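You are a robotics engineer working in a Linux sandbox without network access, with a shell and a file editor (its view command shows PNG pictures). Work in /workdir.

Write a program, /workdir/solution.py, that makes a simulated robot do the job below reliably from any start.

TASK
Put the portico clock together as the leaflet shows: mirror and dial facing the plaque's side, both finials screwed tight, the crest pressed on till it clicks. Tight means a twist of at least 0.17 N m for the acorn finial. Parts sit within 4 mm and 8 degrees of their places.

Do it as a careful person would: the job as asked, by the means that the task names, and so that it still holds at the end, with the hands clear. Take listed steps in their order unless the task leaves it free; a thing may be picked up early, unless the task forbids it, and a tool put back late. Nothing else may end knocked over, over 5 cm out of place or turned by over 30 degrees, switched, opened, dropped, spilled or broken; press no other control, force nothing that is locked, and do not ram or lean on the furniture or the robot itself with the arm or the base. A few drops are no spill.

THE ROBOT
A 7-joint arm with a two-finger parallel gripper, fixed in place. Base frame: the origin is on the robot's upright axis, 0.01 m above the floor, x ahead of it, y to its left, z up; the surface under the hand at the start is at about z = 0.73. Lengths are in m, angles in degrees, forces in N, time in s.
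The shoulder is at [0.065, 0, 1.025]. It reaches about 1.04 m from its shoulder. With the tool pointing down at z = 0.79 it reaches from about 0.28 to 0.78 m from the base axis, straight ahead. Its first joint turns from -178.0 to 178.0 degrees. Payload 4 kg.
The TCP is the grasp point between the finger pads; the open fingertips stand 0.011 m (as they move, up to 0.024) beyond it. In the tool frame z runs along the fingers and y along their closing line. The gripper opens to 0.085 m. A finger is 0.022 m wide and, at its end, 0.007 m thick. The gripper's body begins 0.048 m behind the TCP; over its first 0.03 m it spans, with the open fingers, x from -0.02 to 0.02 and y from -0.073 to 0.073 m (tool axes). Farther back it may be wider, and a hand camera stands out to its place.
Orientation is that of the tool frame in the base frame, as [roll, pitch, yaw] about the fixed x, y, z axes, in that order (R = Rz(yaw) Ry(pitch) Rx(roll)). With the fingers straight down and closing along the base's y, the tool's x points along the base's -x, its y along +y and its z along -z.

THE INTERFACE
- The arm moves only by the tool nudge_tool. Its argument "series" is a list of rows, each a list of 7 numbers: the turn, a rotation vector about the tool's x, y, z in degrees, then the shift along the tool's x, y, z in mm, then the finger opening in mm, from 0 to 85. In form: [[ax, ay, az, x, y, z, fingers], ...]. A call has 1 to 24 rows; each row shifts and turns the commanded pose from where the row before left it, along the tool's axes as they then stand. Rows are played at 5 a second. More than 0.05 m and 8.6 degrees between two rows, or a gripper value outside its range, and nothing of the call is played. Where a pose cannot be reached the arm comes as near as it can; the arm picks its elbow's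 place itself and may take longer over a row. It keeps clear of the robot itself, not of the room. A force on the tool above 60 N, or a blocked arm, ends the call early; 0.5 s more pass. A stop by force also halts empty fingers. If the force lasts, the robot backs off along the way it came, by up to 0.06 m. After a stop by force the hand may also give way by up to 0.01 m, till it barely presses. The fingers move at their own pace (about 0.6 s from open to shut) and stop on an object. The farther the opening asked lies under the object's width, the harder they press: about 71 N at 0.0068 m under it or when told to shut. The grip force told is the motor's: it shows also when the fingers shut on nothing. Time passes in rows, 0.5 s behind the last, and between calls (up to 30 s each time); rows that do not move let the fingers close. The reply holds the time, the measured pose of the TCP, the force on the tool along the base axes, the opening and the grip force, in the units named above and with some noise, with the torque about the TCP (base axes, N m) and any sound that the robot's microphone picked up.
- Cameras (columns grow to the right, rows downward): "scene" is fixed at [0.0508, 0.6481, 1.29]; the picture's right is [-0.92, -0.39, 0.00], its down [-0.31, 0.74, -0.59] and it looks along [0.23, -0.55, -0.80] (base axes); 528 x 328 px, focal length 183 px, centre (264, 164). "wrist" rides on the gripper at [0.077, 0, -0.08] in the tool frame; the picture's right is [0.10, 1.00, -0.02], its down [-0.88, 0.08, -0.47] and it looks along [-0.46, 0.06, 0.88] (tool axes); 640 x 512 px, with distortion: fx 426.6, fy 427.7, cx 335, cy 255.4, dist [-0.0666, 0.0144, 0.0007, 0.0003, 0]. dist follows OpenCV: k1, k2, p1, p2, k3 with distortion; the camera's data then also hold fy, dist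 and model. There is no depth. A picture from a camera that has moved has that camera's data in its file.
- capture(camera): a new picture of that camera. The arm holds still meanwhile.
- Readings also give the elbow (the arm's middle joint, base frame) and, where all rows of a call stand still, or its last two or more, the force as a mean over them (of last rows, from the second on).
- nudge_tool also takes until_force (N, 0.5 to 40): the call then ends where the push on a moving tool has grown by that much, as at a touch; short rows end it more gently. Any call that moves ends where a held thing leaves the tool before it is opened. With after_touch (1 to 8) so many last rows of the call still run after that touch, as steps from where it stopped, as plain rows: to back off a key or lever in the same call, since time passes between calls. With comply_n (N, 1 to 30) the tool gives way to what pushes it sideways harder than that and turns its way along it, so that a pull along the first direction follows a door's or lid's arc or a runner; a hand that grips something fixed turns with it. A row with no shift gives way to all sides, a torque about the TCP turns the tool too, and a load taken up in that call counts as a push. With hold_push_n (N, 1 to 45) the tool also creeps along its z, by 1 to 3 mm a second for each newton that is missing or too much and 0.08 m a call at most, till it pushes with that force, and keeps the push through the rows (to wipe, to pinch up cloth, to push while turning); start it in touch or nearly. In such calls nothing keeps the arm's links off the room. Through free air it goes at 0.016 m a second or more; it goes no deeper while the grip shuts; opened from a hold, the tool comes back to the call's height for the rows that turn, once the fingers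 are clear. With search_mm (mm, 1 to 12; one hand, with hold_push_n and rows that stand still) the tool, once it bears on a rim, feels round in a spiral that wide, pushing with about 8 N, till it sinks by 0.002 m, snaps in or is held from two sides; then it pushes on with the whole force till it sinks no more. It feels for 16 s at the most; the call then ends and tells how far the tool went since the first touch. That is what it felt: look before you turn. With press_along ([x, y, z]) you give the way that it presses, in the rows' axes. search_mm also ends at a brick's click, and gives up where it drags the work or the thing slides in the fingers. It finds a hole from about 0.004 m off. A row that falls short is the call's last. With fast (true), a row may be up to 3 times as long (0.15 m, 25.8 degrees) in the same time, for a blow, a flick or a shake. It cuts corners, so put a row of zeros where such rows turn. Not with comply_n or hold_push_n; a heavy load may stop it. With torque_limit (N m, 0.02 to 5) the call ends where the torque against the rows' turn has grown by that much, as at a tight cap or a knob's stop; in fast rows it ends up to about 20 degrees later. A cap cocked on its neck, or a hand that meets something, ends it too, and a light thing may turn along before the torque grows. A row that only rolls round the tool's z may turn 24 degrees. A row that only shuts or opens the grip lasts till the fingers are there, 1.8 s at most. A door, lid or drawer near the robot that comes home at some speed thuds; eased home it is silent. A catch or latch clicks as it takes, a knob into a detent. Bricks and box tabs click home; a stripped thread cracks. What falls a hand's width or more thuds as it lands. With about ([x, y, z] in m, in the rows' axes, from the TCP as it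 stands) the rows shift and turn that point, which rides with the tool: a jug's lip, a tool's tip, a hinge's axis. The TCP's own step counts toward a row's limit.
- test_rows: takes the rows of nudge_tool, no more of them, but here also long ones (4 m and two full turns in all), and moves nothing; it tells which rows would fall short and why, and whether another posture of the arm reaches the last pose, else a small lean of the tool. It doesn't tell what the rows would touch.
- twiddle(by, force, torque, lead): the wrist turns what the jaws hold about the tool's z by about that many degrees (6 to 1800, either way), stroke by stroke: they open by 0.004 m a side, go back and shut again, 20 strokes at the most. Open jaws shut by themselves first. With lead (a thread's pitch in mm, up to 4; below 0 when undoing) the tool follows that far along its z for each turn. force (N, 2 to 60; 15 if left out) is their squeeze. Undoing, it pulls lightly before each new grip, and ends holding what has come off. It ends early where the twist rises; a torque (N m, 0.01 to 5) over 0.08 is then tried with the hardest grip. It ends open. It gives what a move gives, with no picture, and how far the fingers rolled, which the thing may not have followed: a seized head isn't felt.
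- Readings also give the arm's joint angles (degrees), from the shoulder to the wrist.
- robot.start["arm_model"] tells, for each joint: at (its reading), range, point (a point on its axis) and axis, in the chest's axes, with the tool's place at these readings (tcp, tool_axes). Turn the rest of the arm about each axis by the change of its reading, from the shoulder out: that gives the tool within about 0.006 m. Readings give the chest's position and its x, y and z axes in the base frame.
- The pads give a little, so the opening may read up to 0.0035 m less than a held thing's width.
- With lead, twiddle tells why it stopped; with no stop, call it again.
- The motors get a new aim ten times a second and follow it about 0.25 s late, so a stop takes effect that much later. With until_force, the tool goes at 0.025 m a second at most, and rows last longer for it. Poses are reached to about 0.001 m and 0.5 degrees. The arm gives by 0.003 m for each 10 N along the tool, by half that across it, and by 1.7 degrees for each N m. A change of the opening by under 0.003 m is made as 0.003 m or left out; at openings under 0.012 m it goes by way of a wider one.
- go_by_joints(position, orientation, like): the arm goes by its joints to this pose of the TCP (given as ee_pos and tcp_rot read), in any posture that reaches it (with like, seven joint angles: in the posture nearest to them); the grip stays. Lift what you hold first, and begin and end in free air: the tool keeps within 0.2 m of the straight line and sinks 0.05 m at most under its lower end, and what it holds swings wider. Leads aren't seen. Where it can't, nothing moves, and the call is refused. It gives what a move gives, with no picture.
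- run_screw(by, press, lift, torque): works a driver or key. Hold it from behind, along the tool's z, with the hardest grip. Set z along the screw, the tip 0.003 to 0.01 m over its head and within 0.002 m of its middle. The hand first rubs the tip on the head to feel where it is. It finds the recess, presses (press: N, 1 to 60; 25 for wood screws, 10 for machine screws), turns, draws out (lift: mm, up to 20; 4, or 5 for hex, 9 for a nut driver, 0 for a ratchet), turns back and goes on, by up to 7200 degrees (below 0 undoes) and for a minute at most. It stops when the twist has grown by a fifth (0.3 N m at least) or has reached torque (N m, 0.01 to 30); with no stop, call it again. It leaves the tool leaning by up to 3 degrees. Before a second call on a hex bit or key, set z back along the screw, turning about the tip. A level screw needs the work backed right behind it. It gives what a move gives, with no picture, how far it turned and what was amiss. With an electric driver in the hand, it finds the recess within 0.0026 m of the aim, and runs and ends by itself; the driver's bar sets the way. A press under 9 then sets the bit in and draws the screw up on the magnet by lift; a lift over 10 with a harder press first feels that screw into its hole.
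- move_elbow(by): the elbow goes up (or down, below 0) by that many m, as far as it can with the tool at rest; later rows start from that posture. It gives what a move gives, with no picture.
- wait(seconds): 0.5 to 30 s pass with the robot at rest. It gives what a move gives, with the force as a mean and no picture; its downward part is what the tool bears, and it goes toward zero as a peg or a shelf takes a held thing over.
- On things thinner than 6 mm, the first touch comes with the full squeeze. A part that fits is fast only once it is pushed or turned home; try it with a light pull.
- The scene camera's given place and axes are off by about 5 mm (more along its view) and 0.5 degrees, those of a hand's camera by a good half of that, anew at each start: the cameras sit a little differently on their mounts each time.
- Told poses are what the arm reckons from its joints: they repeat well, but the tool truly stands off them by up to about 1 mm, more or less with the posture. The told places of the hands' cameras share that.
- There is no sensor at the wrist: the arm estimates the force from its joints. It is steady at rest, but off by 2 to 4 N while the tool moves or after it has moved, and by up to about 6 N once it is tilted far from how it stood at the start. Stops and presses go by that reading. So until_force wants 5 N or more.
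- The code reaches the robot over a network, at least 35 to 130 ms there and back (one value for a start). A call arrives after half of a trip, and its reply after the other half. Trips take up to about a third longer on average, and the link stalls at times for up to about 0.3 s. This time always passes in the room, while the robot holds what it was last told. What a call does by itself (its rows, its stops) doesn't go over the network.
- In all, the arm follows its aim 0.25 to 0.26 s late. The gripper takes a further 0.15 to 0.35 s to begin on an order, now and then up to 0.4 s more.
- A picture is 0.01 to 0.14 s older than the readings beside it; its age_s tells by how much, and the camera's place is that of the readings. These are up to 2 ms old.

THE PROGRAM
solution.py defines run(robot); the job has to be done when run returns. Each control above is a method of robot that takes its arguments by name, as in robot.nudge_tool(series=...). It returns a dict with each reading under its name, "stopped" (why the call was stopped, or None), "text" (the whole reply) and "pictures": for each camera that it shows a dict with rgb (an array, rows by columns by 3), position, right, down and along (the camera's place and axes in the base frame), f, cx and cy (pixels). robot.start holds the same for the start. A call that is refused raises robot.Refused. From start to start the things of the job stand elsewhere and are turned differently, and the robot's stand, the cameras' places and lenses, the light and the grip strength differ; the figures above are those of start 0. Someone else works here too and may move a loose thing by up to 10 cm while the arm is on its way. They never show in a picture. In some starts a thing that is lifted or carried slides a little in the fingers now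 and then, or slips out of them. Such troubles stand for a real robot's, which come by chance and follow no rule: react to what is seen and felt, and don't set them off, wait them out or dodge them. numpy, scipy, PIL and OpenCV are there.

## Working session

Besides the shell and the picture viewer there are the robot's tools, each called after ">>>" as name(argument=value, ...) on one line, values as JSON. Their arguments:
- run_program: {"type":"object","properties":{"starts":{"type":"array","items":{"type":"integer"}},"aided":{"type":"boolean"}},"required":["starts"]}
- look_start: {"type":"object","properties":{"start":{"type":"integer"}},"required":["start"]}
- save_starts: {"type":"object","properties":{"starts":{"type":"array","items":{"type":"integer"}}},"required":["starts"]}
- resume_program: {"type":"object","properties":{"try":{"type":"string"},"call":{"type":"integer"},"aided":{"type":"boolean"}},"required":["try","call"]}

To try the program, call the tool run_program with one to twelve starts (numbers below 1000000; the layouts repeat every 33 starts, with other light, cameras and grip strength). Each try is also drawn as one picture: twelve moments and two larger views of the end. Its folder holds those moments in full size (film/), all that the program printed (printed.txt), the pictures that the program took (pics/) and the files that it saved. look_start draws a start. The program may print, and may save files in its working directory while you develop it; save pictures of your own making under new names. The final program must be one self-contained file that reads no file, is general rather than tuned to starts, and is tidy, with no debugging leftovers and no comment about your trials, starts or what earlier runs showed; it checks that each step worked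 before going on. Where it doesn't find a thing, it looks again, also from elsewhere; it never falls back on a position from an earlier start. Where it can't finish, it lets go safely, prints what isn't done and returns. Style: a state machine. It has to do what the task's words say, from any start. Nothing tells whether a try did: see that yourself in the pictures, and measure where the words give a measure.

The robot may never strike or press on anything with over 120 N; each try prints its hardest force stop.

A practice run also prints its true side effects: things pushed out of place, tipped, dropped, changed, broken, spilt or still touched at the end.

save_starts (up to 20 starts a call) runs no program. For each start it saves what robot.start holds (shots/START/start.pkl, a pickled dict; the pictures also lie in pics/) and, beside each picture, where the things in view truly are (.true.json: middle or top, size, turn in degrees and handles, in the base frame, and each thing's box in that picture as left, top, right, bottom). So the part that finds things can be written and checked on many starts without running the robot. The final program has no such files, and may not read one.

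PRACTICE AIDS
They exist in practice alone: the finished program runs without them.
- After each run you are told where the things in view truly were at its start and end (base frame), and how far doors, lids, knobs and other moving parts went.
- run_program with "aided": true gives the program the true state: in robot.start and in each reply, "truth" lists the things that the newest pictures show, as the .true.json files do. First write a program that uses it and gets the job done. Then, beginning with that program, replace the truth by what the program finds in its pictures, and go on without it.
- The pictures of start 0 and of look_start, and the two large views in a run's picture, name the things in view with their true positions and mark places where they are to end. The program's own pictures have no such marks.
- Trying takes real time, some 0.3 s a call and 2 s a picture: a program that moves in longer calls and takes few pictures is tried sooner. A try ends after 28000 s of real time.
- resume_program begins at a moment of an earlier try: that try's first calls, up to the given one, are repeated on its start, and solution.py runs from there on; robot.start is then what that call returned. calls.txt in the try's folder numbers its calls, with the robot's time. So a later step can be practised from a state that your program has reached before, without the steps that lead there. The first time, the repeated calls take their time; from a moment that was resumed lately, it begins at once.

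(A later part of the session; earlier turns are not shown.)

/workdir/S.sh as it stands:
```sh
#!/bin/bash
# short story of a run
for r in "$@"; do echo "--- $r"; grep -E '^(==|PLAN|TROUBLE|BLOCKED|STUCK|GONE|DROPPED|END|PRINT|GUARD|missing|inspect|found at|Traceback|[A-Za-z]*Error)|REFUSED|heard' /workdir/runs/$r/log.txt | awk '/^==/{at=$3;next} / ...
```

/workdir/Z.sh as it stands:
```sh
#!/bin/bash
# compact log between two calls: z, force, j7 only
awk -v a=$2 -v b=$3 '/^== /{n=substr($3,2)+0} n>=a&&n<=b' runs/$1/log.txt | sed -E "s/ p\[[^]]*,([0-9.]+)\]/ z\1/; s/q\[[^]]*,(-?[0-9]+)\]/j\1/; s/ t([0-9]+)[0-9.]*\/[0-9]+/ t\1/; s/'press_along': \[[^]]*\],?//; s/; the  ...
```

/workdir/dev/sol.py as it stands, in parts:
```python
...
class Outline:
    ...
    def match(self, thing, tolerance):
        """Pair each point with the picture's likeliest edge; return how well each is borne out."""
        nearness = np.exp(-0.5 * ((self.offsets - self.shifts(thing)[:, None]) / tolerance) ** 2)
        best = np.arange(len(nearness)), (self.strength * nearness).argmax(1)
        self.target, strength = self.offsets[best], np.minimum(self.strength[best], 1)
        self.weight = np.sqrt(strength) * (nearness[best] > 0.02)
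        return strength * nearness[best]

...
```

```bash
cd /workdir; cat dev/m52*.py
```

```text
# ------------------------------------------------------------------------------------------------
# Choosing grasps
# ------------------------------------------------------------------------------------------------
@dataclass(frozen=True)
class Hold:
    """Two opposite patches of a part that the pads can press on (mm)."""

    width: float
    heights: tuple
    half_breadth: float = 2
    turns: tuple = None  # of the closing line about the part's axis; None for any
    aims: tuple = None  # (across, height) of good places for the pads; None for the middle
    cost: float = 0
    on_ledge: bool = False  # whether the fingertips have to stay above the patches' lower edge


ACROSS, ALONG = (0, 180), (90, 270)
HOLDS = {
    "plinth": [Hold(20.6, (31, 43.8), turns=tuple(range(15, 360, 30)), on_ledge=True)],
    "mirror": [Hold(6, (0, 108), 40, ACROSS, ((0, 94), (24, 94), (-24, 94))),
               Hold(80, (0, 108), 3, ALONG, ((0, 96), (0, 104), (0, 84)), cost=4)],
    "urn": [Hold(26.6, (32, 42))],
    "base": [Hold(35.5, (0, 9))],
    "column": [Hold(23.6, (0, 80), aims=((0, 66), (0, 72), (0, 48)))],
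    "capital": [Hold(33, (7.5, 16), 16, ACROSS + ALONG)],
    "bridge": [Hold(24.6, (13, 27), 16, ACROSS, on_ledge=True),
               Hold(32.8, (13, 27), 12, ALONG, cost=0.3, on_ledge=True),
               Hold(56, (0, 13), 40, ACROSS, cost=1)],
    "finial": [Hold(23.6, (0, 13)), Hold(23.6, (2.5, 13), on_ledge=True)],
    "drum": [Hold(36, (30, 90), 20, ACROSS, ((0, 72),)), Hold(18.4, (95, 107), cost=2, on_ledge=True),
             Hold(76, (52, 62), 17, ALONG, cost=3)],
    "crest": [Hold(22.8, (22, 32))],
}
TIP_CLEARANCE = 1.5 * MM
LIFT = 30 * MM
HOVER = 14 * MM


@dataclass(eq=False)
class Grasp:
    """The tool's pose in a part's frame, and the part's width there."""

    pose: np.ndarray
    width: float


def pad_place(thing, hold, aim, lean, floors):
    """The tool's pose on a hold that closes along y, backed off the floors, and its cost."""
    R = rot(EY, 180 + lean)
    reach = finger_reach(hold.width * thing.scale * MM)
    tip = np.array([aim[0], 0, aim[1]]) * thing.scale * MM + 10 * MM * R[:, 2]
    for up, level in floors * 2:
        tip = tip + up * max(0, level + TIP_CLEARANCE - tip @ up + 11 * MM * abs(R[:, 0] @ up))
    x, z = np.meshgrid(np.arange(-hold.half_breadth, hold.half_breadth + 1), np.arange(*hold.heights) + 0.5)
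    patch = (np.c_[x.ravel(), 0 * x.ravel(), z.ravel()] * thing.scale * MM - tip) @ R
    covered = patch[(abs(patch[:, 0]) < 10.5 * MM) & (patch[:, 2] < -0.5 * MM) & (patch[:, 2] > -36 * MM)]
    if len(covered) < 14:
        return None, math.inf
    return pose(R, tip - reach * R[:, 2]), hold.cost + 25 / len(covered) + abs(aim[0]) / 30


@functools.lru_cache(64)
def grasp_families(thing, up_after, max_tilt):
    """Grasps, with their cost, in groups that differ only by a turn about the part's axis."""
    up_now, up_after = thing.pose[2, :3], np.array(up_after)
    families = []
    for hold in HOLDS[thing.kind]:
        turns = hold.turns or range(0, 360, 15)
        leaning = [up for up in (up_now, up_after) if abs(up[2]) < 0.95]
        if hold.turns is None and leaning:
            turns = [bearing(leaning[0]), bearing(leaning[0]) + 180]
        groups = [turns] if thing.kind in ROUND and not leaning else [[turn] for turn in turns]
        for group in groups:
            spin = rot(UP, group[0])
            floors = [(unit(up @ spin * [1, 0, 1]), (thing.shape.hull @ up).min() * thing.scale)
                      for up in (up_now, up_after)]
            if max(abs(up @ spin[:, 1]) for up in (up_now, up_after)) > 0.5:
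                continue
            if hold.on_ledge:
                floors.append((UP, hold.heights[0] * thing.scale * MM))
            for aim, lean in itertools.product(hold.aims or [(0, np.mean(hold.heights))], range(-180, 180, 5)):
                T, cost = pad_place(thing, hold, aim, lean, floors)
                if T is None:
                    continue
                tilts = [angle_between(-spin @ T[:3, 2], up) for up in (up_now, up_after)]
                if tilts[0] < 80 and tilts[1] < max_tilt:
                    grasps = tuple(Grasp(pose(rot(UP, turn)) @ T, hold.width * thing.scale * MM) for turn in group)
                    families.append((cost + sum(tilts) / 90 + (np.array(tilts) ** 2).sum() / 60 ** 2, grasps))
    return sorted(families, key=lambda family: family[0])


@dataclass(eq=False)
class Visit:
    """How the open hand comes to a pose at a part, or leaves it."""

    pose: np.ndarray
    standoff: np.ndarray
    posture: np.ndarray
    opening: float
    cost: float


@dataclass(eq=False)
class Transfer:
    """A way to take a thing and bring it to a target pose."""

    thing: Thing
    grasp: Grasp
    pick: Visit
    place: Visit
    cost: float
    step: Step = None  # the step of the leaflet that it does, if any
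    depth: float = 0  # how far the part may have to go down a rod or into a socket

    @property
    def target(self):
        return self.place.pose @ inv(self.grasp.pose)

    def undone(self):
        """The transfer that takes the thing back to where it came from."""
        grasp = Grasp(inv(self.thing.pose) @ self.pick.pose, self.grasp.width)
        return replace(self, grasp=grasp, place=self.pick, step=None, depth=LIFT - HOVER)


class GraspPlanner:
    def __init__(self, router):
        self.router, self.kinematics, self.strain = router, router.kinematics, router.kinematics.strain
        self.shunned = []  # tool poses that turned out hard to get to

    def visit(self, T, width, lift, obstacles, budget):
        """The best way to be at T, coming or going open and moving up by `lift` shut; or None."""
        postures = [q for q in self.kinematics.postures(T) if self.strain(q) < budget]
        tips, body = obstacles.hand_height(T, width)
        if not postures or tips < 0.5 * MM or body < 4 * MM:
            return None
        q = min(postures, key=self.strain)
        effort = self.strain(q) + 1.5 * sum(np.less(gap(T, other), (30 * MM, 20)).all() for other in self.shunned)

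        def way_out(shift):
            way = self.router.line(T, shifted(T, shift), q)
            return way if way and min(self.router.arm_room(way[end], obstacles) for end in (0, -1)) > 10 * MM else None

        def crowding(poses, opening, limit):
            worst = 0
            for station in poses:
                tips, body = obstacles.hand_room(station, opening)
                room = min(tips, body - 1.5 * MM)
                worst = max(worst, math.inf if room < 0.8 * MM else 5 * MM / min(room, 12 * MM) - 5 / 12)
                if worst >= limit:
                    return math.inf
            return worst

        if not way_out(lift * UP):
            return None
        budget -= effort
        carried = crowding([shifted(T, h * UP) for h in np.arange(0, lift, 12 * MM)], width, budget)
        best = None
        for spare, away in itertools.product((7, 4, 2.5), (-T[:3, 2], UP)) if carried < budget else ():
            opening = min(width + 2 * spare * MM, WIDE)
            snug = 8 * MM / max(opening - width, 0.1 * MM) - 4 / 7
            way = way_out(50 * MM * away) if snug + carried < budget else None
            if way:
                cost = snug + max(carried, crowding([station for station, _ in way], opening, budget - snug))
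                if cost < budget:
                    best, budget = Visit(T, *way[-1], opening, cost + effort), cost - 0.05
        return best

    def best_visit(self, options, lift, obstacles, budget):
        """The cheapest of the visits to (tool pose, grasp) options."""
        best = None, None
        for T, grasp in sorted(options, key=lambda o: min(map(self.strain, self.kinematics.postures(o[0])), default=9)):
            visit = self.visit(T, grasp.width, lift, obstacles, budget)
            if visit:
                best, budget = (visit, grasp), visit.cost - 0.05
        return best

    @functools.lru_cache(2000)
    def pick(self, thing, grasps, obstacles, limit):
        return self.best_visit([(thing.pose @ g.pose, g) for g in grasps], LIFT, obstacles.around(*thing.middle[:2]), limit)

    def place(self, grasp, targets, obstacles, drop, limit):
        return self.best_visit([(T @ grasp.pose, grasp) for T in targets], drop, obstacles.around(*targets[0][:2, 3]), limit)[0]

    def transfer(self, thing, targets, obstacles, drop, limit, max_tilt=92):
        """The cheapest transfer to one of the targets, which differ by turns about the vertical."""
        best, budget = None, math.inf
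        for cost, grasps in grasp_families(thing, tuple(targets[0][2, :3].round(4)), max_tilt):
            if cost >= budget:
                break
            pick, grasp = self.pick(thing, grasps, obstacles, limit)
            place = pick and self.place(grasp, targets, obstacles, drop, min(limit, budget - cost - pick.cost))
            if place:
                best = Transfer(thing, grasp, pick, place, cost + pick.cost + place.cost)
                budget = best.cost - 0.15
        return best

    def push(self, thing, shift, obstacles, budget):
        """The cheapest way to shift a thing with the nearly shut fingertips, or None."""
        crowded, best = obstacles.plus(thing.cloud), None
        ahead, aside, _ = ((thing.cloud - thing.middle) @ rot(UP, bearing(shift))).T
        behind = thing.middle + (ahead[abs(aside) < 16 * MM].min() - 18 * MM) * unit(shift)
        for (lean, toward), roll in itertools.product(
                [(0, 0), *itertools.product((20, 40), range(0, 360, 45))], range(0, 360, 90)):
            R = hand_axes(bearing(shift), lean, roll, toward)
            T = pose(R, behind - finger_reach(0) * R[:, 2])
            T = shifted(T, (thing.bottom + 3 * MM - obstacles.table - obstacles.hand_height(T, 0)[0]) * UP)
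            roomy = all(min(obstacles.hand_room(shifted(T, by), 8 * MM)) > MM for by in np.linspace(0, shift, 8))
            visit = roomy and self.visit(T, 0, 0, crowded, budget - lean / 40)
            if visit and self.router.line(T, shifted(T, shift), visit.posture):
                budget = visit.cost + lean / 40
                best = Transfer(thing, Grasp(inv(thing.pose) @ T, 0), visit, replace(visit, pose=shifted(T, shift)), budget)
        return best
```

```bash
cd /workdir; cat dev/m60*.py dev/m62*.py
```

```text
# ------------------------------------------------------------------------------------------------
# What the robot believes to be on the table
# ------------------------------------------------------------------------------------------------
TABLE_ABOUT = 0.74
SURVEY_HEIGHT = 0.35
CLOSE_LOOK, WIDE_LOOK = 0.19, 0.36
# The shares of their edges that pictures have to bear out.
CLOCK_SUPPORT, PART_SUPPORT = 0.36, 0.4
# Arcs about the shoulder: radius, first and last bearing, and the tool's outward lean and roll.
SURVEY_ARCS = ((0.46, 80, -8, 0, -90), (0.58, 8, 100, 5, 90), (0.76, 95, 0, 32, 150))


def around(point, radius):
    return point + radius * np.array([heading(angle) for angle in range(0, 360, 30)])


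def hand_axes(direction, lean, roll, toward=0):
    """The tool pointing down, leaned `toward` degrees aside of the outward direction, and rolled."""
    return rot(heading(direction + toward - 90), lean) @ rot(UP, direction) @ rot(EY, 180) @ rot(UP, roll)


def sits(part, place):
    """Whether a part is in its place, with something to spare."""
    off = inv(place) @ part.pose
    turn = 0 if part.kind in ROUND else bearing(off[:3, 0])
    turn = (turn + 45) % 90 - 45 if part.kind == "capital" else turn
    return norm(off[:3, 3]) < 3 * MM and math.hypot(angle_between(off[:3, 2], UP), turn) < 6.5


class Scene:
    def __init__(self, arm, kinds):
        self.arm, self.kinematics, self.router = arm, arm.kinematics, Router(arm)
        self.camera = Camera(arm.robot.start["pictures"]["wrist"], arm.pose, arm.kinematics)
        self.table = TABLE_ABOUT
        self.palette = self.surroundings = self.clock = self.load = None
        self.things, self.missing, self.clock_lost = [], list(kinds), False
        self.shifts = itertools.count(0, 0.4)

    @property
    def everything(self):
        return [self.clock] + self.things

    @property
    def parts(self):
        return [thing for thing in self.things if thing.kind not in HOLDERS]

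    def others(self, *left_out):
        return [thing for thing in self.everything if thing not in left_out]

    def obstacles(self, *left_out):
        if self.clock is None:
            return Obstacles(9 * UP[None], self.table + 0.2)
        clouds = [thing.cloud for thing in self.others(*left_out)]
        return Obstacles(np.concatenate([self.surroundings.clutter(self.everything), *clouds]), self.table)

    def remove(self, thing):
        """Forget a loose part. The table is bare where it stood, but the bridge may have hidden its rest."""
        self.things.remove(thing)
        if thing.kind != "bridge":
            self.surroundings.bare |= self.surroundings.under(self.surroundings.on_table([thing])) & self.surroundings.extent

    @property
    def burden(self):
        return self.load.held.cloud if self.load else None

    def travel(self, goal, posture=None):
        obstacles = self.obstacles()
        legs = self.router.plan(goal, obstacles, self.burden, posture)
        if legs is None:
            raise Obstruction("no clear way leads there")
        self.router.drive(legs, obstacles, self.burden)

    def hazard(self, poses):
        """How readily the load would roll off the table if it fell somewhere along these tool poses."""
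        places = np.array(poses)[:, :3] @ np.r_[self.load.held.middle, 1]
        inland = self.surroundings.inland[self.surroundings.index(places)[1:]]
        lengths = [max(gap(A, B) * np.array([1, 3 * MM])) for A, B in itertools.pairwise(poses)]
        return lengths @ np.exp(-inland / (0.03 + 0.4 * (places[:, 2] - self.table)))[1:]

    def low_stations(self, goal, posture):
        """Poses and postures low over the table, roughly on the way to the goal, with the hand half or fully turned."""
        arm, kinematics = self.arm, self.kinematics
        ends = np.array([arm.aim[:2, 3], goal[:2, 3]])
        inland = np.zeros_like(self.surroundings.bare)
        inland[::3, ::3] = self.surroundings.inland[::3, ::3] > 0.09
        for cell in self.surroundings.centres(inland[None]):
            near = norm(ends - cell[:2]).sum() < norm(ends[1] - ends[0]) + 0.16
            for share, height in itertools.product((0.5, 1), (0.04, 0.08)) if near else ():
                joints = arm.joints + share * (posture - arm.joints)
                T = kinematics.forward(joints)[0]
                R = rot(UP, bearing(cell - kinematics.shoulder) - bearing(T[:3, 3] - kinematics.shoulder)) @ T[:3, :3]
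                T = pose(R, cell + (height - min(*self.burden @ R[2], -20 * MM)) * UP)
                joints = self.router.continued(T, joints)
                if joints is not None and abs(joints[5]) > 10:
                    yield T, joints

    def stopover(self, goal, posture):
        """A station that keeps the load lower, or farther from the table's edge, than the direct way; or None."""
        obstacles, here = self.obstacles(), (self.arm.aim, self.arm.joints)

        def hazard_of(*stations):
            routes = [self.router.plan(T, obstacles, self.burden, q, start) for start, (T, q) in itertools.pairwise(stations)]
            return self.hazard([T for legs in routes for leg in legs for T, _ in leg]) if all(routes) else math.inf

        def estimate(station):
            T = station[0]
            corners = here[0], T, shifted(T, max(0, goal[2, 3] - T[2, 3]) * UP), goal
            return self.hazard([blend(A, B, t) for A, B in itertools.pairwise(corners) for t in (0, 0.33, 0.67)] + [goal])

        options = sorted(self.low_stations(goal, posture), key=estimate)
        roomy = (option for option in options if self.router.room(option, obstacles, self.burden) >= Obstacles.FAR - MM)
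        ways = [(0.8 * hazard_of(here, (goal, posture)) - 0.01, None)]
        ways += [(hazard_of(here, option, (goal, posture)), option) for option in itertools.islice(roomy, 0, 12, 2)]
        log("stopover", [round(min(way[0], 9) * 1000) for way in ways])  #DEV
        return min(ways, key=lambda way: way[0])[1]

    def back_away(self):
        """Take the empty hand a little way back or up, whichever has more room."""
        arm, obstacles = self.arm, self.obstacles()
        inward = -heading(bearing(arm.aim[:3, 3] - self.kinematics.shoulder))
        ways = [self.router.line(arm.aim, shifted(arm.aim, 50 * MM * away), arm.joints, slack=6)
                for away in (UP, -arm.aim[:3, 2], unit(UP + inward))]
        way = max(filter(None, ways), key=lambda way: sum(self.router.room(s, obstacles, None) for s in way), default=None)
        if way and arm.aim[2, 3] < self.table + 0.4:
            arm.follow([way[-1][0]], step=5 * MM, until_force=15)

    def snap(self):
        picture = self.arm.robot.capture(camera="wrist")["pictures"]["wrist"]
        view = View(picture, self.camera, self.arm.joints, self.arm.width)
        if self.load:
            self.load.follow_slip(view, self.everything)
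            view.held = [self.load.held.moved(view.tool)]
        return view

    def look(self, thing, count, distance):
        """Take pictures of a thing from different sides."""
        obstacles, views = self.obstacles(), []
        spot = apply(self.camera.mount, distance * unit([0, -0.17, 1]))
        direction = bearing(thing.middle - self.kinematics.shoulder)
        options = []
        for (lean, toward), roll in itertools.product(
                [(0, 0), *itertools.product((20, 40), (0, 50, -50, 100, -100)), (60, 0)], range(-150, 151, 30)):
            R = hand_axes(direction, lean, roll, toward)
            T = pose(R, thing.middle - R @ spot)
            eye, corners = apply(T, self.camera.mount[:3, 3]), thing.placed(thing.shape.hull)
            for q in [q for q in self.kinematics.postures(T) if abs(q[4]) < 80 and 15 < q[5] < 100]:
                hidden = np.mean(np.any([np.zeros(len(corners), bool)] + [
                    other.hides(corners, eye) for other in self.others(thing)], axis=0))
                behind = unit(eye - thing.middle) @ thing.pose[:3, 1]
                face_on = {"mirror": abs(behind), "drum": max(-behind, behind / 2)}.get(thing.kind, 0)
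                options.append((self.kinematics.strain(q) + 4 * hidden - 4 * face_on, T, q, eye))

        def cost(option):
            base, _, q, eye = option
            repeats = sum(max(0, 55 - angle_between(eye - thing.middle, view.eye - thing.middle)) for view in views)
            return base + repeats / 12 + abs(q - self.arm.joints).max() / 120

        while len(views) < count and options:
            options.sort(key=cost)
            _, T, q, _ = options.pop(0)
            roomy = self.router.room((T, q), obstacles, self.burden) > GOOD_MARGIN
            legs = roomy and self.router.plan(T, obstacles, self.burden, q)
            if legs and self.come_near(legs, obstacles):
                views.append(self.snap())
        return views

    def come_near(self, legs, obstacles):
        """Go along the legs as far as the arm reaches; tell whether that is near their end."""
        try:
            self.router.drive(legs, obstacles, self.burden)
        except Obstruction:
            if self.arm.stop:
                raise
        return np.less(gap(self.arm.pose, legs[-1][-1][0]), (30 * MM, 12)).all()

    def find(self, kinds, views, known, region, hints=()):
        low, high = region.min(0) - 0.05, region.max(0) + 0.05
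        top = max([self.table + 0.2] + [hint.cloud[:, 2].max() + 0.025 for hint in hints])
        volume = Volume(self.palette, views, (*low[:2], self.table - 0.025), np.r_[high[:2], top], known)
        scale = self.clock.scale if self.clock else 1.0
        return Finder(self.palette, views, hints).find(kinds, scale, volume, self.table, region, known)

    def overview(self):
        """Pictures of the whole table, from other standpoints each time."""
        views, shift = [], next(self.shifts) % 1
        for radius, first, last, lean, roll in SURVEY_ARCS:
            for direction in np.linspace(first, last, 6) + 18 * (shift - round(shift)):
                place = self.kinematics.shoulder * [1, 1, 0] + (radius - 0.04 * shift) * heading(direction)
                self.travel(pose(hand_axes(direction, lean, roll), place + (TABLE_ABOUT + SURVEY_HEIGHT) * UP))
                views.append(self.snap())
        return views

    def measure_plinth(self, views):
        """Find the plinth; close views of it settle the camera's mount, the table's height and the scale."""
        self.camera.calibrate(views)
        self.palette = Palette(views)
        self.surroundings = Surroundings(self.palette, views, self.table)
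        found = self.find(["plinth"], views, [], self.surroundings.top)
        if not found:
            raise Trouble("the plinth isn't to be seen")
        self.clock = found[0]
        self.surroundings.carve(views, found)
        close = self.look(self.clock, 5, 0.3)
        self.camera.calibrate(views + close)
        self.clock, _ = fit(self.clock, close + best_views(self.clock, views, [], 4), [],
                            [5 * MM] * 3 + [0, 0, 0.05, 0.02])
        self.table = self.clock.pose[2, 3]
        return close

    def survey(self):
        """Look over the whole table for the clock and the loose parts, and map what is in the way."""
        views = self.overview()
        if self.clock is None:
            views += self.measure_plinth(views)
        else:
            self.find_clock(views)
        self.surroundings = Surroundings(self.palette, views, self.table)
        hints, self.missing, self.things = self.things, self.missing + [part.kind for part in self.parts], []
        self.discover(views, self.surroundings.top, hints, HOLDERS)
        if self.missing:  # parts beside others stand out once those are known
            self.discover(views, self.surroundings.top, hints)
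        self.surroundings.carve(views, self.everything)

    def search_nooks(self, kind):
        """Look round the large things for a missing part that they may hide."""
        for thing in self.everything:
            if kind in self.missing and thing.radius > 0.05:
                self.discover(self.look(thing, 3, WIDE_LOOK), around(thing.middle, 0.7 * WIDE_LOOK), ())

    def discover(self, views, region, hints, holders=()):
        """Add the missing parts that the pictures show in a region, and return them."""
        found = self.find([*self.missing, *holders], views, self.everything, region, hints) if views else []
        self.things[:0] = found
        for thing in found:
            if thing.kind in self.missing:
                self.missing.remove(thing.kind)
        return found

    def track_clock(self, views, guesses=()):
        """Follow the clock's small shifts; tell whether the pictures bear it out, or show too little to tell."""
        others = self.things
        points = [point for outline in outlines(self.clock, views, others, 3) for point in outline.points]
        if len(points) < 100:
            log("clock hidden")  #DEV
            return True
        clock, support = max((fit(guess, best_views(guess, views, others, 5) or views, others,
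                                  [2 * MM, 2 * MM, 0, 0, 0, 0.03, 0], 12) for guess in (self.clock, *guesses)),
                             key=lambda fitted: fitted[1])
        if len(views) == 1:  # the flatter the line of sight, the less it tells of the distance
            middle = np.mean(points, axis=0)
            sight = unit(clock.placed(middle) - views[0].eye)
            level, shift = sight * [1, 1, 0], clock.placed(middle) - self.clock.placed(middle)
            if norm(np.cross(shift, sight)) < 3 * MM:
                clock = clock.moved(pose(None, -shift @ level * level / (1 + 1.5 * sight[2] ** 2)))
        log("clock", np.round(support, 2), show(inv(self.clock.pose) @ clock.pose))  #DEV
        if support > CLOCK_SUPPORT:
            self.clock = clock
        return support > CLOCK_SUPPORT

    def find_clock(self, views):
        """Find the clock, also if it has been shifted or turned a good deal."""
        guesses = [varied(self.clock, [0, 0, 0, 0, 0, turn, 0]) for turn in (-0.2, -0.1, 0.1, 0.2)]
        for found in self.find(["plinth"], views, [], around(self.clock.middle, 0.25), [self.clock]) if views else ():
            turn = bearing(found.pose[:3, 0]) + 180 * (gap(found.pose, self.clock.pose)[1] > 90)
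            guesses.append(self.clock.at(pose(rot(UP, turn), (*found.pose[:2, 3], self.table))))
        self.clock_lost = not self.track_clock(views, guesses)
        if self.clock_lost:
            raise Trouble("the clock isn't to be seen where it stood")

    def shows(self, thing, view, others):
        """Whether a picture has the thing's colours in its place, or shows too little of that place to tell."""
        points = thing.placed(thing.shape.hull)
        seen = in_sight(points, view, others) & (norm(points - view.eye) < 0.45)
        seen[seen] = ~view.finger_mask[tuple(view.project(points[seen]).round().astype(int).T[::-1])]
        return seen.mean() < 0.8 or self.palette.likeness(thing, [view], others)[0] > 0.12

    def renew(self, thing, distances, count=2):
        """Look for a loose part near its old place, from each of the distances till it is found.

        Returns what was found and the last pictures."""
        hints = [thing, varied(thing, [0, 0, 0, 0, 0, math.pi, 0])]
        views = self.look(thing, count, distances[0])
        self.remove(thing)
        self.missing.append(thing.kind)
        found = self.discover(views, around(thing.middle, distances[0] * 0.7), hints)
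        for distance in distances[1:]:
            if not any(new.kind == thing.kind for new in found):
                views = self.look(thing, 3, distance)
                found += self.discover(views, around(thing.middle, distance * 0.7), hints)
        return found, views

    def locate(self, thing, count):
        """Look at a loose part, and for any neighbour that is gone; return it if it lay about as expected."""
        found, views = self.renew(thing, (CLOSE_LOOK + thing.radius, WIDE_LOOK), count)
        self.review(views, found)
        return next((new for new in found if new.kind == thing.kind and norm(new.middle - thing.middle) < 0.04), None)

    def review(self, views, certain):
        """Look for the parts that the pictures should show and don't."""
        if views:
            self.surroundings.see(views)
        for part in self.parts:
            best = best_views(part, views, self.others(part), 2)
            if part not in certain and best and not any(self.shows(part, view, self.others(part)) for view in best):
                log("GONE", part.kind)  #DEV
                self.renew(part, (WIDE_LOOK,))

    def after_fall(self, part):
        """Look for a missing part around where it came down, and for what it may have hit."""
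        part = part.rested(part.up, self.table)
        views = self.look(part, 3, WIDE_LOOK)
        if views:
            self.track_clock(views)
            self.review(views, self.discover(views, around(part.middle, 0.7 * WIDE_LOOK), [part]))

    def glimpse(self, part, seat):
        """Whether a picture from where the hand stands shows a part in its seat on the clock."""
        view = self.snap()
        if not self.track_clock([view]):
            return False
        place = self.clock.pose @ seat
        seen, support = fit(part.at(place), [view], self.others(part), [MM, MM, 0, 0, 0, 0.1, 0], 12)
        log("glimpse", show(inv(place) @ seen.pose), round(support, 2))  #DEV
        return support > PART_SUPPORT and sits(seen, place)

    def inspect(self, part, seat):
        """Look from several sides at a part that should be in its seat; return it if it is in or over it."""
        views = self.look(part, 3, CLOSE_LOOK + part.radius)
        if not self.track_clock(views):
            self.find_clock(self.look(self.clock, 3, WIDE_LOOK))
        place = self.clock.pose @ seat
        guesses = [part.at(place @ pose(rot(UP, turn), rise * MM * UP))
                   for rise in (0, 5, 10, 15) for turn in ((0, 30, 60) if part.kind == "capital" else (0,))]
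        seen, support = max((fit(guess, views, self.others(part), [3 * MM] * 3 + [0.1] * 3 + [0]) for guess in guesses),
                            key=lambda fitted: fitted[1])
        sighted, _ = fit(self.clock, views, self.things, [MM] * 3 + [0] * 4, 4)
        if len(views) > 1 and gap(sighted.pose, self.clock.pose)[0] < 3 * MM:  # an error that both share cancels out
            seen = seen.moved(self.clock.pose @ inv(sighted.pose))
        log("sighted", show(inv(self.clock.pose) @ sighted.pose))  #DEV
        log("inspect", show(inv(place) @ seen.pose), round(support, 2))  #DEV
        self.things.remove(part)
        if support > PART_SUPPORT:
            self.things.insert(0, seen)
            return seen
        self.missing.append(part.kind)
        self.after_fall(part)
        return None


# ------------------------------------------------------------------------------------------------
# The part in the hand
# ------------------------------------------------------------------------------------------------
class Load:
    """A gripped part. `held` is how it sits in the tool's frame, `seen` how it appears to the camera there."""

    def __init__(self, thing, grasp, view, others):
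        closing = view.tool[:3, 1]
        squaring = np.cross(thing.pose[:3, :3] @ grasp.pose[:3, 1], closing)
        thing = varied(thing, [0, 0, 0, *squaring, 0])
        thing = thing.at(shifted(thing.pose, -(inv(view.tool) @ thing.pose @ grasp.pose)[1, 3] * closing))
        fitted, _ = refit(thing, view, others, MM)
        log("load planar", ((fitted.middle - thing.middle) @ view.tool[:3, :3] / MM).round(1), round(_, 2))  #DEV
        self.edge_on = grasp.width < 10 * MM  # the camera then can't tell a shift from a swing
        self.end_on = thing.kind == "crest" and angle_between(thing.pose[:3, 2], view.eye - thing.middle) < 25
        seen, self.support = self.sighted(fitted, view, others)
        thing, seen = (thing, thing) if self.edge_on else (fitted, fitted if self.end_on else seen)
        self.held, self.seen = thing.moved(inv(view.tool)), seen.moved(inv(view.tool))

    @staticmethod
    def sighted(guess, view, others):
        return fit(guess, [view], others, [2 * MM, 0.5 * MM, 2 * MM, 0, 0.1, 0, 0], 8, view.tool[:3, :3])

    def follow_slip(self, view, others):
        """Take up how the part has sunk or swung in the fingers since it was gripped."""
        before = self.seen.moved(view.tool)
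        now, support = before, 0
        for drop in np.arange(0, 13, 3) * MM:
            sunk, better = fit(before.moved(pose(None, -drop * UP)), [view], others, [0, 0, 3 * MM, 0, 0, 0, 0])
            if better > support + 0.04:
                now, support = sunk, better
        swings = [varied(now, [0, 0, 0, 0, turn, 0, 0], view.tool[:3, :3]) for turn in (0, -0.15, 0.15)]
        swung, better = max((self.sighted(guess, view, others) for guess in swings), key=lambda fitted: fitted[1])
        log("slip", round((now.middle - before.middle)[2] / MM, 1), round(support, 2), "|", show(pose(swung.pose[:3, :3] @ before.pose[:3, :3].T, swung.middle - before.middle)), round(better, 2), "was", round(self.support, 2))  #DEV
        if self.end_on:  # its outline is a circle, which shows neither
            now, support = refit(before, view, others, MM)
        elif self.edge_on:
            now, support = now if support > 0.8 * self.support else before, max(support, better)
        elif better > support + 0.08:
            now, support = swung, better
        self.support = support
        if norm(now.cloud - before.cloud).max() > MM:
            slip = inv(view.tool) @ now.pose @ inv(self.seen.pose)
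            self.held, self.seen = self.held.moved(slip), self.seen.moved(slip)
```

```bash
cd /workdir; ./Z.sh 033_start184 112 165 210; echo ...; ./Z.sh 033_start184 236 270 210
```

```text
== CHOOSE @112
PLAN mirror ('mirror', True, 0, 6, [0.2, 0.0, 0.0, 0.2, 0.0])
  #113 nudge24  t265 z0.9967 F[1.8,-0.4,-0.7] M-0.1 w41.6/0 j55 
  #114 nudge16  t269 z1.0112 F[3.0,-0.9,-1.2] M0.03 w41.6/0 j96 
  #115 nudge2  t270 z0.9316 F[1.3,-0.2,0.1] M-0.16 w41.6/0 j86 
  #117 nudge24  t276 z0.9427 F[0.2,0.1,0.2] M-0.08 w41.6/0 j-14 
  #118 nudge2  t277 z0.9612 F[1.7,1.1,0.3] M0.04 w41.6/0 j-22 
   truth mirror [0.4, -1.1, 0.1] tilt 0.0 0 yaw 119.3 120.0 
== CHOOSE @119
PLAN mirror ('mirror', True, 0, 6, [0.2, 0.0, 0.0, 0.1, 0.0])
== PICK @119
  #120 nudge13  t284 z0.9157 F[2.0,-0.3,0.1] M-0.06 w20.4/0 j-116 
standoff [0.1 0.9 0.3] 0.82
  #122 nudge9 {uf: 10} t287 z0.8742 F[2.8,0.0,1.0] M0.0 w20.4/0 j-115 
  #123 nudge4 {uf: 8} t288 z0.8671 F[2.4,-0.3,1.6] M-0.02 w20.4/0 j-115 
  #124 nudge2  t290 z0.8671 F[2.4,-0.23,1.52] M-0.03 w6.0/89 j-115 
load planar [ 1.5 -0.1  0.9] 0.56
grip 6.1 6.0 88.7 [0.1,0.6,0.1,-0.1,0.1,0.2] 0.59
   truth mirror [-0.1, -0.7, 0.5] tilt 0.1 0 yaw 119.4 119.0 
== LIFT @125
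  #126 nudge7 {uf: 20} t292 z0.8978 F[1.3,-1.1,-2.5] M-0.27 w6.0/88 j-115 
== CARRY @126
  #127 nudge24  t298 z0.9128 F[0.3,-0.3,-0.5] M-0.05 w6.0/88 j57 
  #128 nudge8  t301 z0.912 F[1.2,0.3,-0.7] M-0.08 w6.0/89 j112 
  #129 nudge2  t302 z0.9535 F[1.6,-0.6,-1.1] M-0.16 w6.0/88 j113 
  #130 go_by  t304 z0.9127 F[0.8,0.1,0.2] M-0.15 w6.0/88 j126 
slip -14.0 0.58 | [0.1,0.1,-11.2,-0.7,-1.9,0.0] 0.72 was 0.59
   truth mirror [-0.3, -1.1, -14.0] tilt 0.1 0 yaw -20.1 -20.0 
clock 0.65 [-0.1,0.0,-0.0,0.0,0.0,-0.0]
   truth plinth [0.2, -1.2, 1.7] tilt 0.0 0 yaw -20.3 -20.0 
== INSERT @131
  #132 nudge4 {uf: 8} t306 z0.9207 F[1.0,0.8,-1.1] M-0.28 w6.0/88 j126 
  #133 nudge3 {uf: 8} t307 z0.9163 F[-0.1,-0.2,-0.3] M-0.11 w6.0/88 j126 
  #134 nudge10 {uf: 6} t310 z0.9064 F[1.6,-0.8,0.2] M-0.09 w6.0/88 j126 
entered -6.2 aside 0.5
  #135 nudge3 {uf: 10} t311 z0.9012 F[1.2,-0.1,0.5] M-0.12 w6.0/88 j126 
  #136 nudge14 {uf: 6} t315 z0.8873 F[1.4,-0.1,-0.8] M-0.03 w6.0/88 j126 
seated at -10.2
TROUBLE INSERT the mirror didn't come to its seat
== RECOVER @136
  #137 nudge2  t316 z0.8872 F[1.38,-0.09,-0.83] M-0.02 w6.0/89 j126 
== LIFT @137
  #138 nudge9 {uf: 20} t318 z0.9274 F[0.4,0.2,-1.5] M-0.2 w6.0/88 j126 
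== CARRY @138
  #139 nudge2  t319 z0.9254 F[1.2,0.1,-1.2] M-0.12 w6.0/88 j126 
slip 4.9 0.56 | [-0.5,0.4,7.7,-0.7,-1.8,-0.0] 0.71 was 0.72
   truth mirror [0.2, -0.2, -13.3] tilt 0.2 0 yaw -20.4 -20.0 
clock 0.63 [-0.1,-0.1,-0.0,0.0,0.0,-0.1]
   truth plinth [0.1, -1.3, 1.7] tilt 0.0 0 yaw -20.4 -20.0 
== INSERT @140
  #141 nudge3 {uf: 8} t321 z0.9209 F[2.1,0.6,0.0] M0.03 w6.0/88 j126 
  #142 nudge3 {uf: 8} t322 z0.9165 F[0.7,0.3,0.1] M-0.05 w6.0/88 j126 
  #143 nudge10 {uf: 6} t325 z0.9063 F[0.7,0.3,-1.1] M0.01 w6.0/88 j126 
entered -6.3 aside 1.7
  #144 nudge3 {uf: 10} t326 z0.9018 F[1.4,-0.2,-0.8] M0.08 w6.0/88 j126 
  #145 nudge15 {uf: 6} t330 z0.8869 F[2.0,-1.5,0.2] M0.04 w6.0/88 j126 
seated at -10.6
TROUBLE INSERT the mirror didn't come to its seat
== RECOVER @145
  #146 nudge2  t331 z0.8868 F[2.12,-1.32,0.11] M0.02 w6.0/88 j126 
== LIFT @146
  #147 nudge9 {uf: 20} t333 z0.9267 F[1.6,0.1,-1.4] M-0.23 w6.0/88 j126 
== FIND_CLOCK @147
  #148 nudge10  t336 z1.0644 F[2.2,-0.2,-0.7] M-0.04 w6.0/88 j114 
slip 0.6 0.49 | [-4.6,-1.7,12.4,0.3,0.5,0.2] 0.54 was 0.71
  #150 nudge24  t342 z1.0436 F[-0.5,0.2,-0.9] M-0.17 w6.0/88 j55 
  #151 nudge11  t345 z1.0628 F[1.2,0.1,1.8] M0.07 w6.0/88 j25 
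  #152 nudge2  t346 z1.0266 F[0.3,-0.1,1.0] M0.03 w6.0/88 j29 
slip -0.3 0.55 | [-0.9,-9.9,11.5,-0.0,0.1,0.1] 0.73 was 0.54
  #154 nudge14  t350 z1.0769 F[1.3,-0.5,-1.1] M-0.15 w6.0/88 j19 
slip 0.5 0.47 | [-2.4,3.4,11.2,2.5,-1.4,1.0] 0.5 was 0.73
clock 0.62 [-0.2,-1.2,0.0,0.0,0.0,0.1]
   truth plinth [-0.4, -2.3, 1.7] tilt 0.0 0 yaw -20.2 -20.0 
== CARRY @155
  #156 nudge15  t356 z0.927 F[1.0,0.9,0.4] M-0.1 w6.0/88 j124 
slip 6.9 0.53 | [-0.4,0.3,8.1,-0.6,-1.5,-0.0] 0.71 was 0.5
   truth mirror [-0.0, -0.4, -6.8] tilt 0.4 0 yaw -20.4 -20.0 
clock 0.66 [-0.0,1.0,0.0,0.0,0.0,-0.1]
   truth plinth [-0.1, -1.3, 1.7] tilt 0.0 0 yaw -20.4 -20.0 
== INSERT @157
  #158 nudge7 {uf: 8} t359 z0.9143 F[2.1,0.2,0.0] M-0.05 w6.0/88 j124 
  #159 nudge3 {uf: 8} t360 z0.9094 F[1.0,-0.3,0.3] M-0.06 w6.0/88 j124 
  #160 nudge10 {uf: 6} t363 z0.8991 F[1.1,-0.6,-1.1] M-0.1 w6.0/88 j124 
entered -6.6 aside 1.3
  #161 nudge3 {uf: 10} t364 z0.8947 F[0.6,-1.2,-1.6] M-0.13 w6.0/88 j124 
  #162 nudge15 {uf: 6} t368 z0.8836 F[1.2,-1.7,2.6] M-0.05 w6.0/88 j124 
seated at -7.0
TROUBLE INSERT the mirror didn't come to its seat
== RECOVER @162
  #163 nudge2  t369 z0.8836 F[0.7,-1.56,3.34] M0.01 w6.0/88 j124 
== LIFT @163
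  #164 nudge9 {uf: 20} t371 z0.9212 F[1.6,-0.1,-0.4] M-0.07 w6.0/88 j125 
== CARRY @164
  #165 nudge2  t372 z0.9173 F[1.7,-0.9,-0.4] M-0.01 w6.0/89 j124 
slip -3.8 0.61 | [-0.3,0.2,-2.5,-0.7,-2.0,-0.0] 0.72 was 0.71
   truth mirror [-0.2, -0.2, -10.3] tilt 0.2 0 yaw -20.5 -21.0 
clock 0.64 [-0.1,0.0,0.0,0.0,0.0,0.1]
   truth plinth [-0.2, -1.3, 1.7] tilt 0.0 0 yaw -20.2 -20.0 
...
== RECOVER @236
  #237 nudge2  t535 z0.8864 F[0.53,0.32,-0.13] M0.02 w6.0/88 j125 
== LIFT @237
  #238 nudge9 {uf: 20} t537 z0.9255 F[1.5,1.0,-1.4] M-0.27 w6.0/88 j125 
== CARRY @238
  #239 nudge2  t539 z0.9234 F[1.5,0.6,-1.3] M-0.13 w6.0/88 j124 
slip 2.6 0.55 | [-0.2,0.3,6.3,-0.7,-1.8,-0.0] 0.71 was 0.67
   truth mirror [0.0, 0.2, -8.8] tilt 0.4 0 yaw -20.4 -20.0 
clock 0.6 [0.3,-0.2,-0.0,0.0,0.0,0.0]
   truth plinth [0.2, -1.8, 1.7] tilt 0.0 0 yaw -20.5 -20.0 
== INSERT @240
  #241 nudge4 {uf: 8} t541 z0.9156 F[1.0,0.3,-1.2] M0.0 w6.0/88 j124 
  #242 nudge2 {uf: 8} t542 z0.9133 F[1.2,-0.4,-1.0] M-0.19 w6.0/88 j124 
  #243 nudge12 {uf: 6} t545 z0.9019 F[0.5,1.0,-0.3] M-0.03 w6.0/88 j124 
entered -6.2 aside 1.0
  #244 nudge3 {uf: 10} t546 z0.897 F[0.9,1.2,-0.9] M0.0 w6.0/89 j124 
  #245 nudge15 {uf: 6} t550 z0.8843 F[0.7,1.4,-0.4] M-0.05 w6.0/88 j124 
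seated at -8.7
TROUBLE INSERT the mirror didn't come to its seat
== RECOVER @245
  #246 nudge2  t551 z0.8841 F[0.74,1.17,-0.2] M-0.05 w6.0/88 j124 
== LIFT @246
  #247 nudge9 {uf: 20} t553 z0.9241 F[1.1,-0.4,-2.1] M-0.16 w6.0/88 j124 
== CARRY @247
  #248 nudge24  t559 z0.9249 F[2.3,0.2,-1.9] M-0.03 w6.0/89 j-49 
  #249 nudge8  t561 z0.9242 F[2.1,0.2,-0.4] M-0.1 w6.0/88 j-108 
  #250 nudge1  t562 z0.9077 F[1.4,-0.1,-0.2] M-0.06 w6.0/88 j-107 
slip -2.2 0.52 | [-0.2,-0.1,9.1,0.3,0.2,-0.0] 0.8 was 0.71
   truth mirror [0.4, -0.6, -8.4] tilt 0.1 0 yaw 119.8 120.0 
== SET_DOWN @251
  #252 nudge14 {uf: 8} t566 z0.8805 F[1.4,-0.3,1.4] M-0.06 w6.0/88 j-106 
  #253 nudge11 {uf: 5} t569 z0.8703 F[-0.2,-0.2,0.7] M-0.11 w6.0/88 j-106 
seated at -6.2
== RELEASE @253
  #254 nudge2  t570 z0.8703 F[-0.25,-0.26,1.25] M-0.11 w20.0/0 j-106 
  #255 nudge4  t572 z0.9205 F[1.5,0.0,0.2] M-0.12 w20.0/0 j-108 
== CHOOSE @255
PLAN mirror ('mirror', True, 0, 6, [0.2, 0.0, 0.0, 0.2, 0.0])
  #256 nudge7  t575 z0.9615 F[1.4,0.3,0.0] M-0.12 w20.0/0 j-126 
  #257 go_by  t578 z0.9608 F[1.0,-0.1,-1.1] M-0.03 w20.0/0 j-150 
  #259 nudge24  t583 z0.9278 F[0.9,1.1,-0.6] M-0.19 w20.0/0 j-68 
  #260 nudge24  t589 z0.9259 F[1.8,0.4,0.2] M-0.2 w20.0/0 j24 
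  #261 nudge8  t591 z0.9331 F[3.4,-2.5,-1.0] M0.13 w20.0/0 j57 
  #263 nudge23  t597 z0.9611 F[1.6,0.1,-0.3] M-0.01 w20.0/0 j-24 
  #265 nudge17  t601 z0.9648 F[1.4,-0.3,-1.9] M-0.09 w20.0/0 j30 
   truth mirror [0.3, -1.5, 0.1] tilt 0.0 0 yaw 119.0 119.0 
== CHOOSE @266
PLAN mirror ('mirror', True, 0, 6, [0.2, 0.0, 0.0, 0.2, 0.0])
== PICK @266
  #267 nudge24  t613 z0.9241 F[2.5,0.1,-0.6] M-0.23 w20.0/0 j-62 
  #268 nudge14  t616 z0.9167 F[2.1,-0.9,-0.4] M-0.12 w20.0/0 j-118 
standoff [-0.   0.7  0.3] 0.82
  #270 nudge9 {uf: 10} t619 z0.8748 F[1.1,0.4,0.9] M-0.08 w20.0/0 j-118 
  #271 nudge4 {uf: 8} t620 z0.867 F[2.3,0.5,0.3] M-0.02 w20.0/0 j-118 
  #272 nudge2  t622 z0.8668 F[2.28,0.66,0.11] M0.01 w6.0/88 j-118 
load planar [0.  0.3 0. ] 0.69
grip 6.1 6.0 88.5 [0.4,-0.6,0.4,-0.1,-0.1,-0.2] 0.7
   truth mirror [1.0, -1.1, 0.8] tilt 0.1 0 yaw 119.6 120.0 
```

```bash
cd /workdir; cat > /tmp/ms.py <<'E'
import re,glob,sys,collections
rows=collections.defaultdict(list)
for f in sorted(glob.glob('/workdir/runs/03[1-3]_*/log.txt')+glob.glob('/workdir/runs/026_*/log.txt')):
    L=open(f).read().split('\n'); first=True; z0=0
    for i,l in enumerate(L):
        if l.startswith('grip '):
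            first=True
            m=re.match(r'\s+truth (\w+) \[(.*?),(.*?),(.*?)\]',L[i+1]); z0=float(m[4]) if m else 0
        if l.startswith('slip ') and first:
            m=re.match(r'\s+truth (\w+) \[(.*?),(.*?),(.*?)\]',L[i+1])
            if m:
                first=False
                rows[m[1]].append((f[14:26],float(l.split()[1]),round(float(m[4])-z0,1),l.split()[2],l.split()[-3],l.split()[-1]))
for k,v in rows.items():
    print(k,len(v))
    for r in v:
        if abs(r[1])>3 or abs(r[2])>3: print('   ',*r)
E
python3 /tmp/ms.py
```

```text
urn 37
mirror 41
    026_start154 -6.0 0.5 0.69 0.73 0.59
    026_start156 -9.2 0.2 0.28 0.82 0.77
    026_start161 -3.8 4.1 0.54 0.63 0.77
    031_start168 6.1 3.8 0.38 0.57 0.66
    031_start172 -3.4 0.2 0.5 0.72 0.77
    032_start178 -4.1 -0.2 0.34 0.65 0.7
    033_start168 -2.9 4.2 0.58 0.75 0.66
    033_start184 -14.0 -14.5 0.58 0.72 0.59
    033_start184 -14.2 -13.5 0.55 0.73 0.6
    033_start187 -4.4 -0.8 0.21 0.73 0.45
base 73
column 71
capital 70
    026_start161 -4.2 0.0 0.71 0.71 0.77
    031_start166 -1.3 -3.1 0.7 0.78 0.68
    031_start171 -11.5 -0.4 0.52 0.76 0.75
    032_start178 -4.3 -1.0 0.65 0.8 0.79
bridge 39
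    031_start171 -5.7 0.5 0.72 0.82 0.7
    033_start176 -3.9 -0.6 0.47 0.58 0.53
finial 173
    026_start157 0.0 -3.1 0.61 0.6 0.57
    026_start157 0.2 -3.7 0.6 0.63 0.64
    031_start168 7.9 31.2 0.13 0.31 0.78
drum 37
    031_start170 -6.9 0.7 0.41 0.53 0.55
    033_start190 -1.9 -3.7 0.19 0.23 0.69
crest 45
    026_start154 -5.0 -4.8 0.34 0.53 0.59
    026_start157 -3.4 -6.0 0.49 0.49 0.55
    031_start170 -4.9 -0.5 0.48 0.65 0.57
    031_start173 -5.5 -0.3 0.46 0.59 0.42
    032_start175 -3.6 1.0 0.42 0.46 0.49
    033_start168 3.2 -0.4 0.32 0.61 0.58
    033_start189 -3.6 -1.0 0.37 0.57 0.57
    033_start190 -5.0 -1.3 0.55 0.57 0.58
```

```bash
cd /workdir; ./Z.sh 033_start186 76 150 190 | grep -v "^  #.*nudge[0-9]*  t"; ./S.sh 033_start186
```

```text
== LIFT @81
  #82 nudge7 {uf: 20} t183 z0.8308 F[0.4,-0.6,-1.8] M0.07 w24.9/50 j0 
== CARRY @82
stopover [53, 17, 64, 17, 39, 86, 34]
TROUBLE CARRY the part slipped out of the fingers
== RECOVER @83
== LET_GO @84
  #85 nudge11 {uf: 15} t192 z0.8897 F[0.8,-1.6,-1.5] M0.1 w13.5/0 j16 
  REFUSED go_by_joints it found no way there; nothing moved
  REFUSED go_by_joints it found no way there; nothing moved
  REFUSED go_by_joints it found no way there; nothing moved
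  REFUSED go_by_joints it found no way there; nothing moved
  REFUSED go_by_joints it found no way there; nothing moved
clock 0.49 [-0.4,0.1,-0.0,0.0,0.0,0.7]
== CHOOSE @94
PLAN urn ('mirror', False, 0, 6, [0.4, 0.0, 0.0, 0.3, 0.0])
  #96 go_by  t218 z0.943 F[-1.4,-0.7,-1.7] M-0.07 w13.5/0 j99 
   truth mirror [0.0, 0.1, -1.8] tilt 0.0 0 yaw 156.3 156.0 
== CHOOSE @101
PLAN urn ('mirror', False, 0, 6, [0.4, 0.0, 0.0, 0.3, 0.0])
== PICK @101
standoff [ 0.9 -1.3 -0.5] 0.72
  #106 nudge9 {uf: 10} t244 z0.8752 F[-0.1,-1.2,2.1] M0.23 w19.5/0 j-96 
  #107 nudge4 {uf: 8} t245 z0.869 F[0.5,-0.1,2.4] M0.14 w19.5/0 j-96 
load planar [-1.   0.2 -0.6] 0.64
grip 5.7 5.7 52.2 [0.3,-0.1,-0.4,-0.0,-0.1,-0.1] 0.67
   truth mirror [1.7, -1.5, -3.0] tilt 0.3 0 yaw 156.2 156.0 
== LIFT @109
  #110 nudge7 {uf: 20} t248 z0.8997 F[0.7,-2.2,-0.5] M-0.05 w5.7/52 j-97 
== CARRY @110
slip 2.0 0.52 | [0.5,-1.1,1.1,-0.3,-0.1,0.0] 0.68 was 0.67
   truth mirror [0.5, 1.0, -2.8] tilt 0.2 0 yaw -80.1 -80.0 
== SET_DOWN @113
  #114 nudge5 {uf: 8} t257 z0.8601 F[-1.0,0.2,0.0] M0.22 w5.7/51 j3 
  #115 nudge11 {uf: 5} t260 z0.8538 F[-1.6,-0.2,0.8] M0.13 w5.7/52 j3 stopped in row 11: the force on the tool changed by as much as was asked; the commanded pose now lies on the row's line,
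seated at -1.9
== RELEASE @115
== CHOOSE @117
PLAN urn ('column', False, 0, 22, [0.1, 0.0, 0.0, 0.0, 0.0])
   truth column [-0.6, -0.9, -0.5] tilt 0.0 0 yaw -10.1 -65.0 
== CHOOSE @125
PLAN urn ('column', False, 0, 22, [0.1, 0.0, 0.0, 0.0, 0.0])
== PICK @125
standoff [ 0.6  0.7 -0.4] 0.77
  #128 nudge9 {uf: 10} t292 z0.8181 F[1.6,-1.3,0.1] M0.1 w36.9/0 j9 
  #129 nudge4 {uf: 8} t293 z0.8106 F[-0.8,-2.2,-0.2] M0.13 w36.9/0 j9 
load planar [0.2 0.2 0.1] 0.66
grip 22.5 21.9 53.3 [0.5,0.5,-0.4,0.2,-0.0,0.1] 0.66
   truth column [0.7, 0.2, -1.1] tilt 0.3 0 yaw -9.9 -65.0 
== LIFT @131
  #132 nudge7 {uf: 20} t297 z0.8412 F[0.2,-2.5,-1.4] M0.0 w21.9/53 j9 
== CARRY @132
stopover [65, 146, 129, 48, 51, 96, 56]
TROUBLE CARRY the part slipped out of the fingers
== RECOVER @133
== LET_GO @134
  #135 nudge11 {uf: 15} t311 z0.9436 F[0.8,-1.0,-1.1] M0.09 w10.8/0 j8 
clock 0.57 [-0.7,-0.5,0.0,0.0,0.0,-0.6]
== CHOOSE @142
PLAN urn ('urn', True, 80, 25, [3.0, 20.0, 60.0, 0.0, 0.5])
   truth urn [-0.6, -0.5, -0.3] tilt 80.0 80 yaw 170.5 30.0 
--- 033_start186
  @0 missing [] holders 2
 urn<plinth,0,> urn
  @82 TROUBLE CARRY the part slipped out of the fingers
 R@84 urn<mirror,0,> urn<column,0,>
  @132 TROUBLE CARRY the part slipped out of the fingers
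 urn mirror R@173 mirror<None>
  @184 missing [] holders 2
 mirror<None>
  @227 missing [] holders 2
 mirror<None>
  @272 missing [] holders 2
 mirror<None>
  @318 missing [] holders 2
 mirror<None>
  @363 PRINT Not done: mirror, base, base, column, column, capital, capital, bridge, finial, finial, drum, crest
  @363 END 12 left; calls 365 sim 834.1 real 1588 cpu 395 rss 394
```

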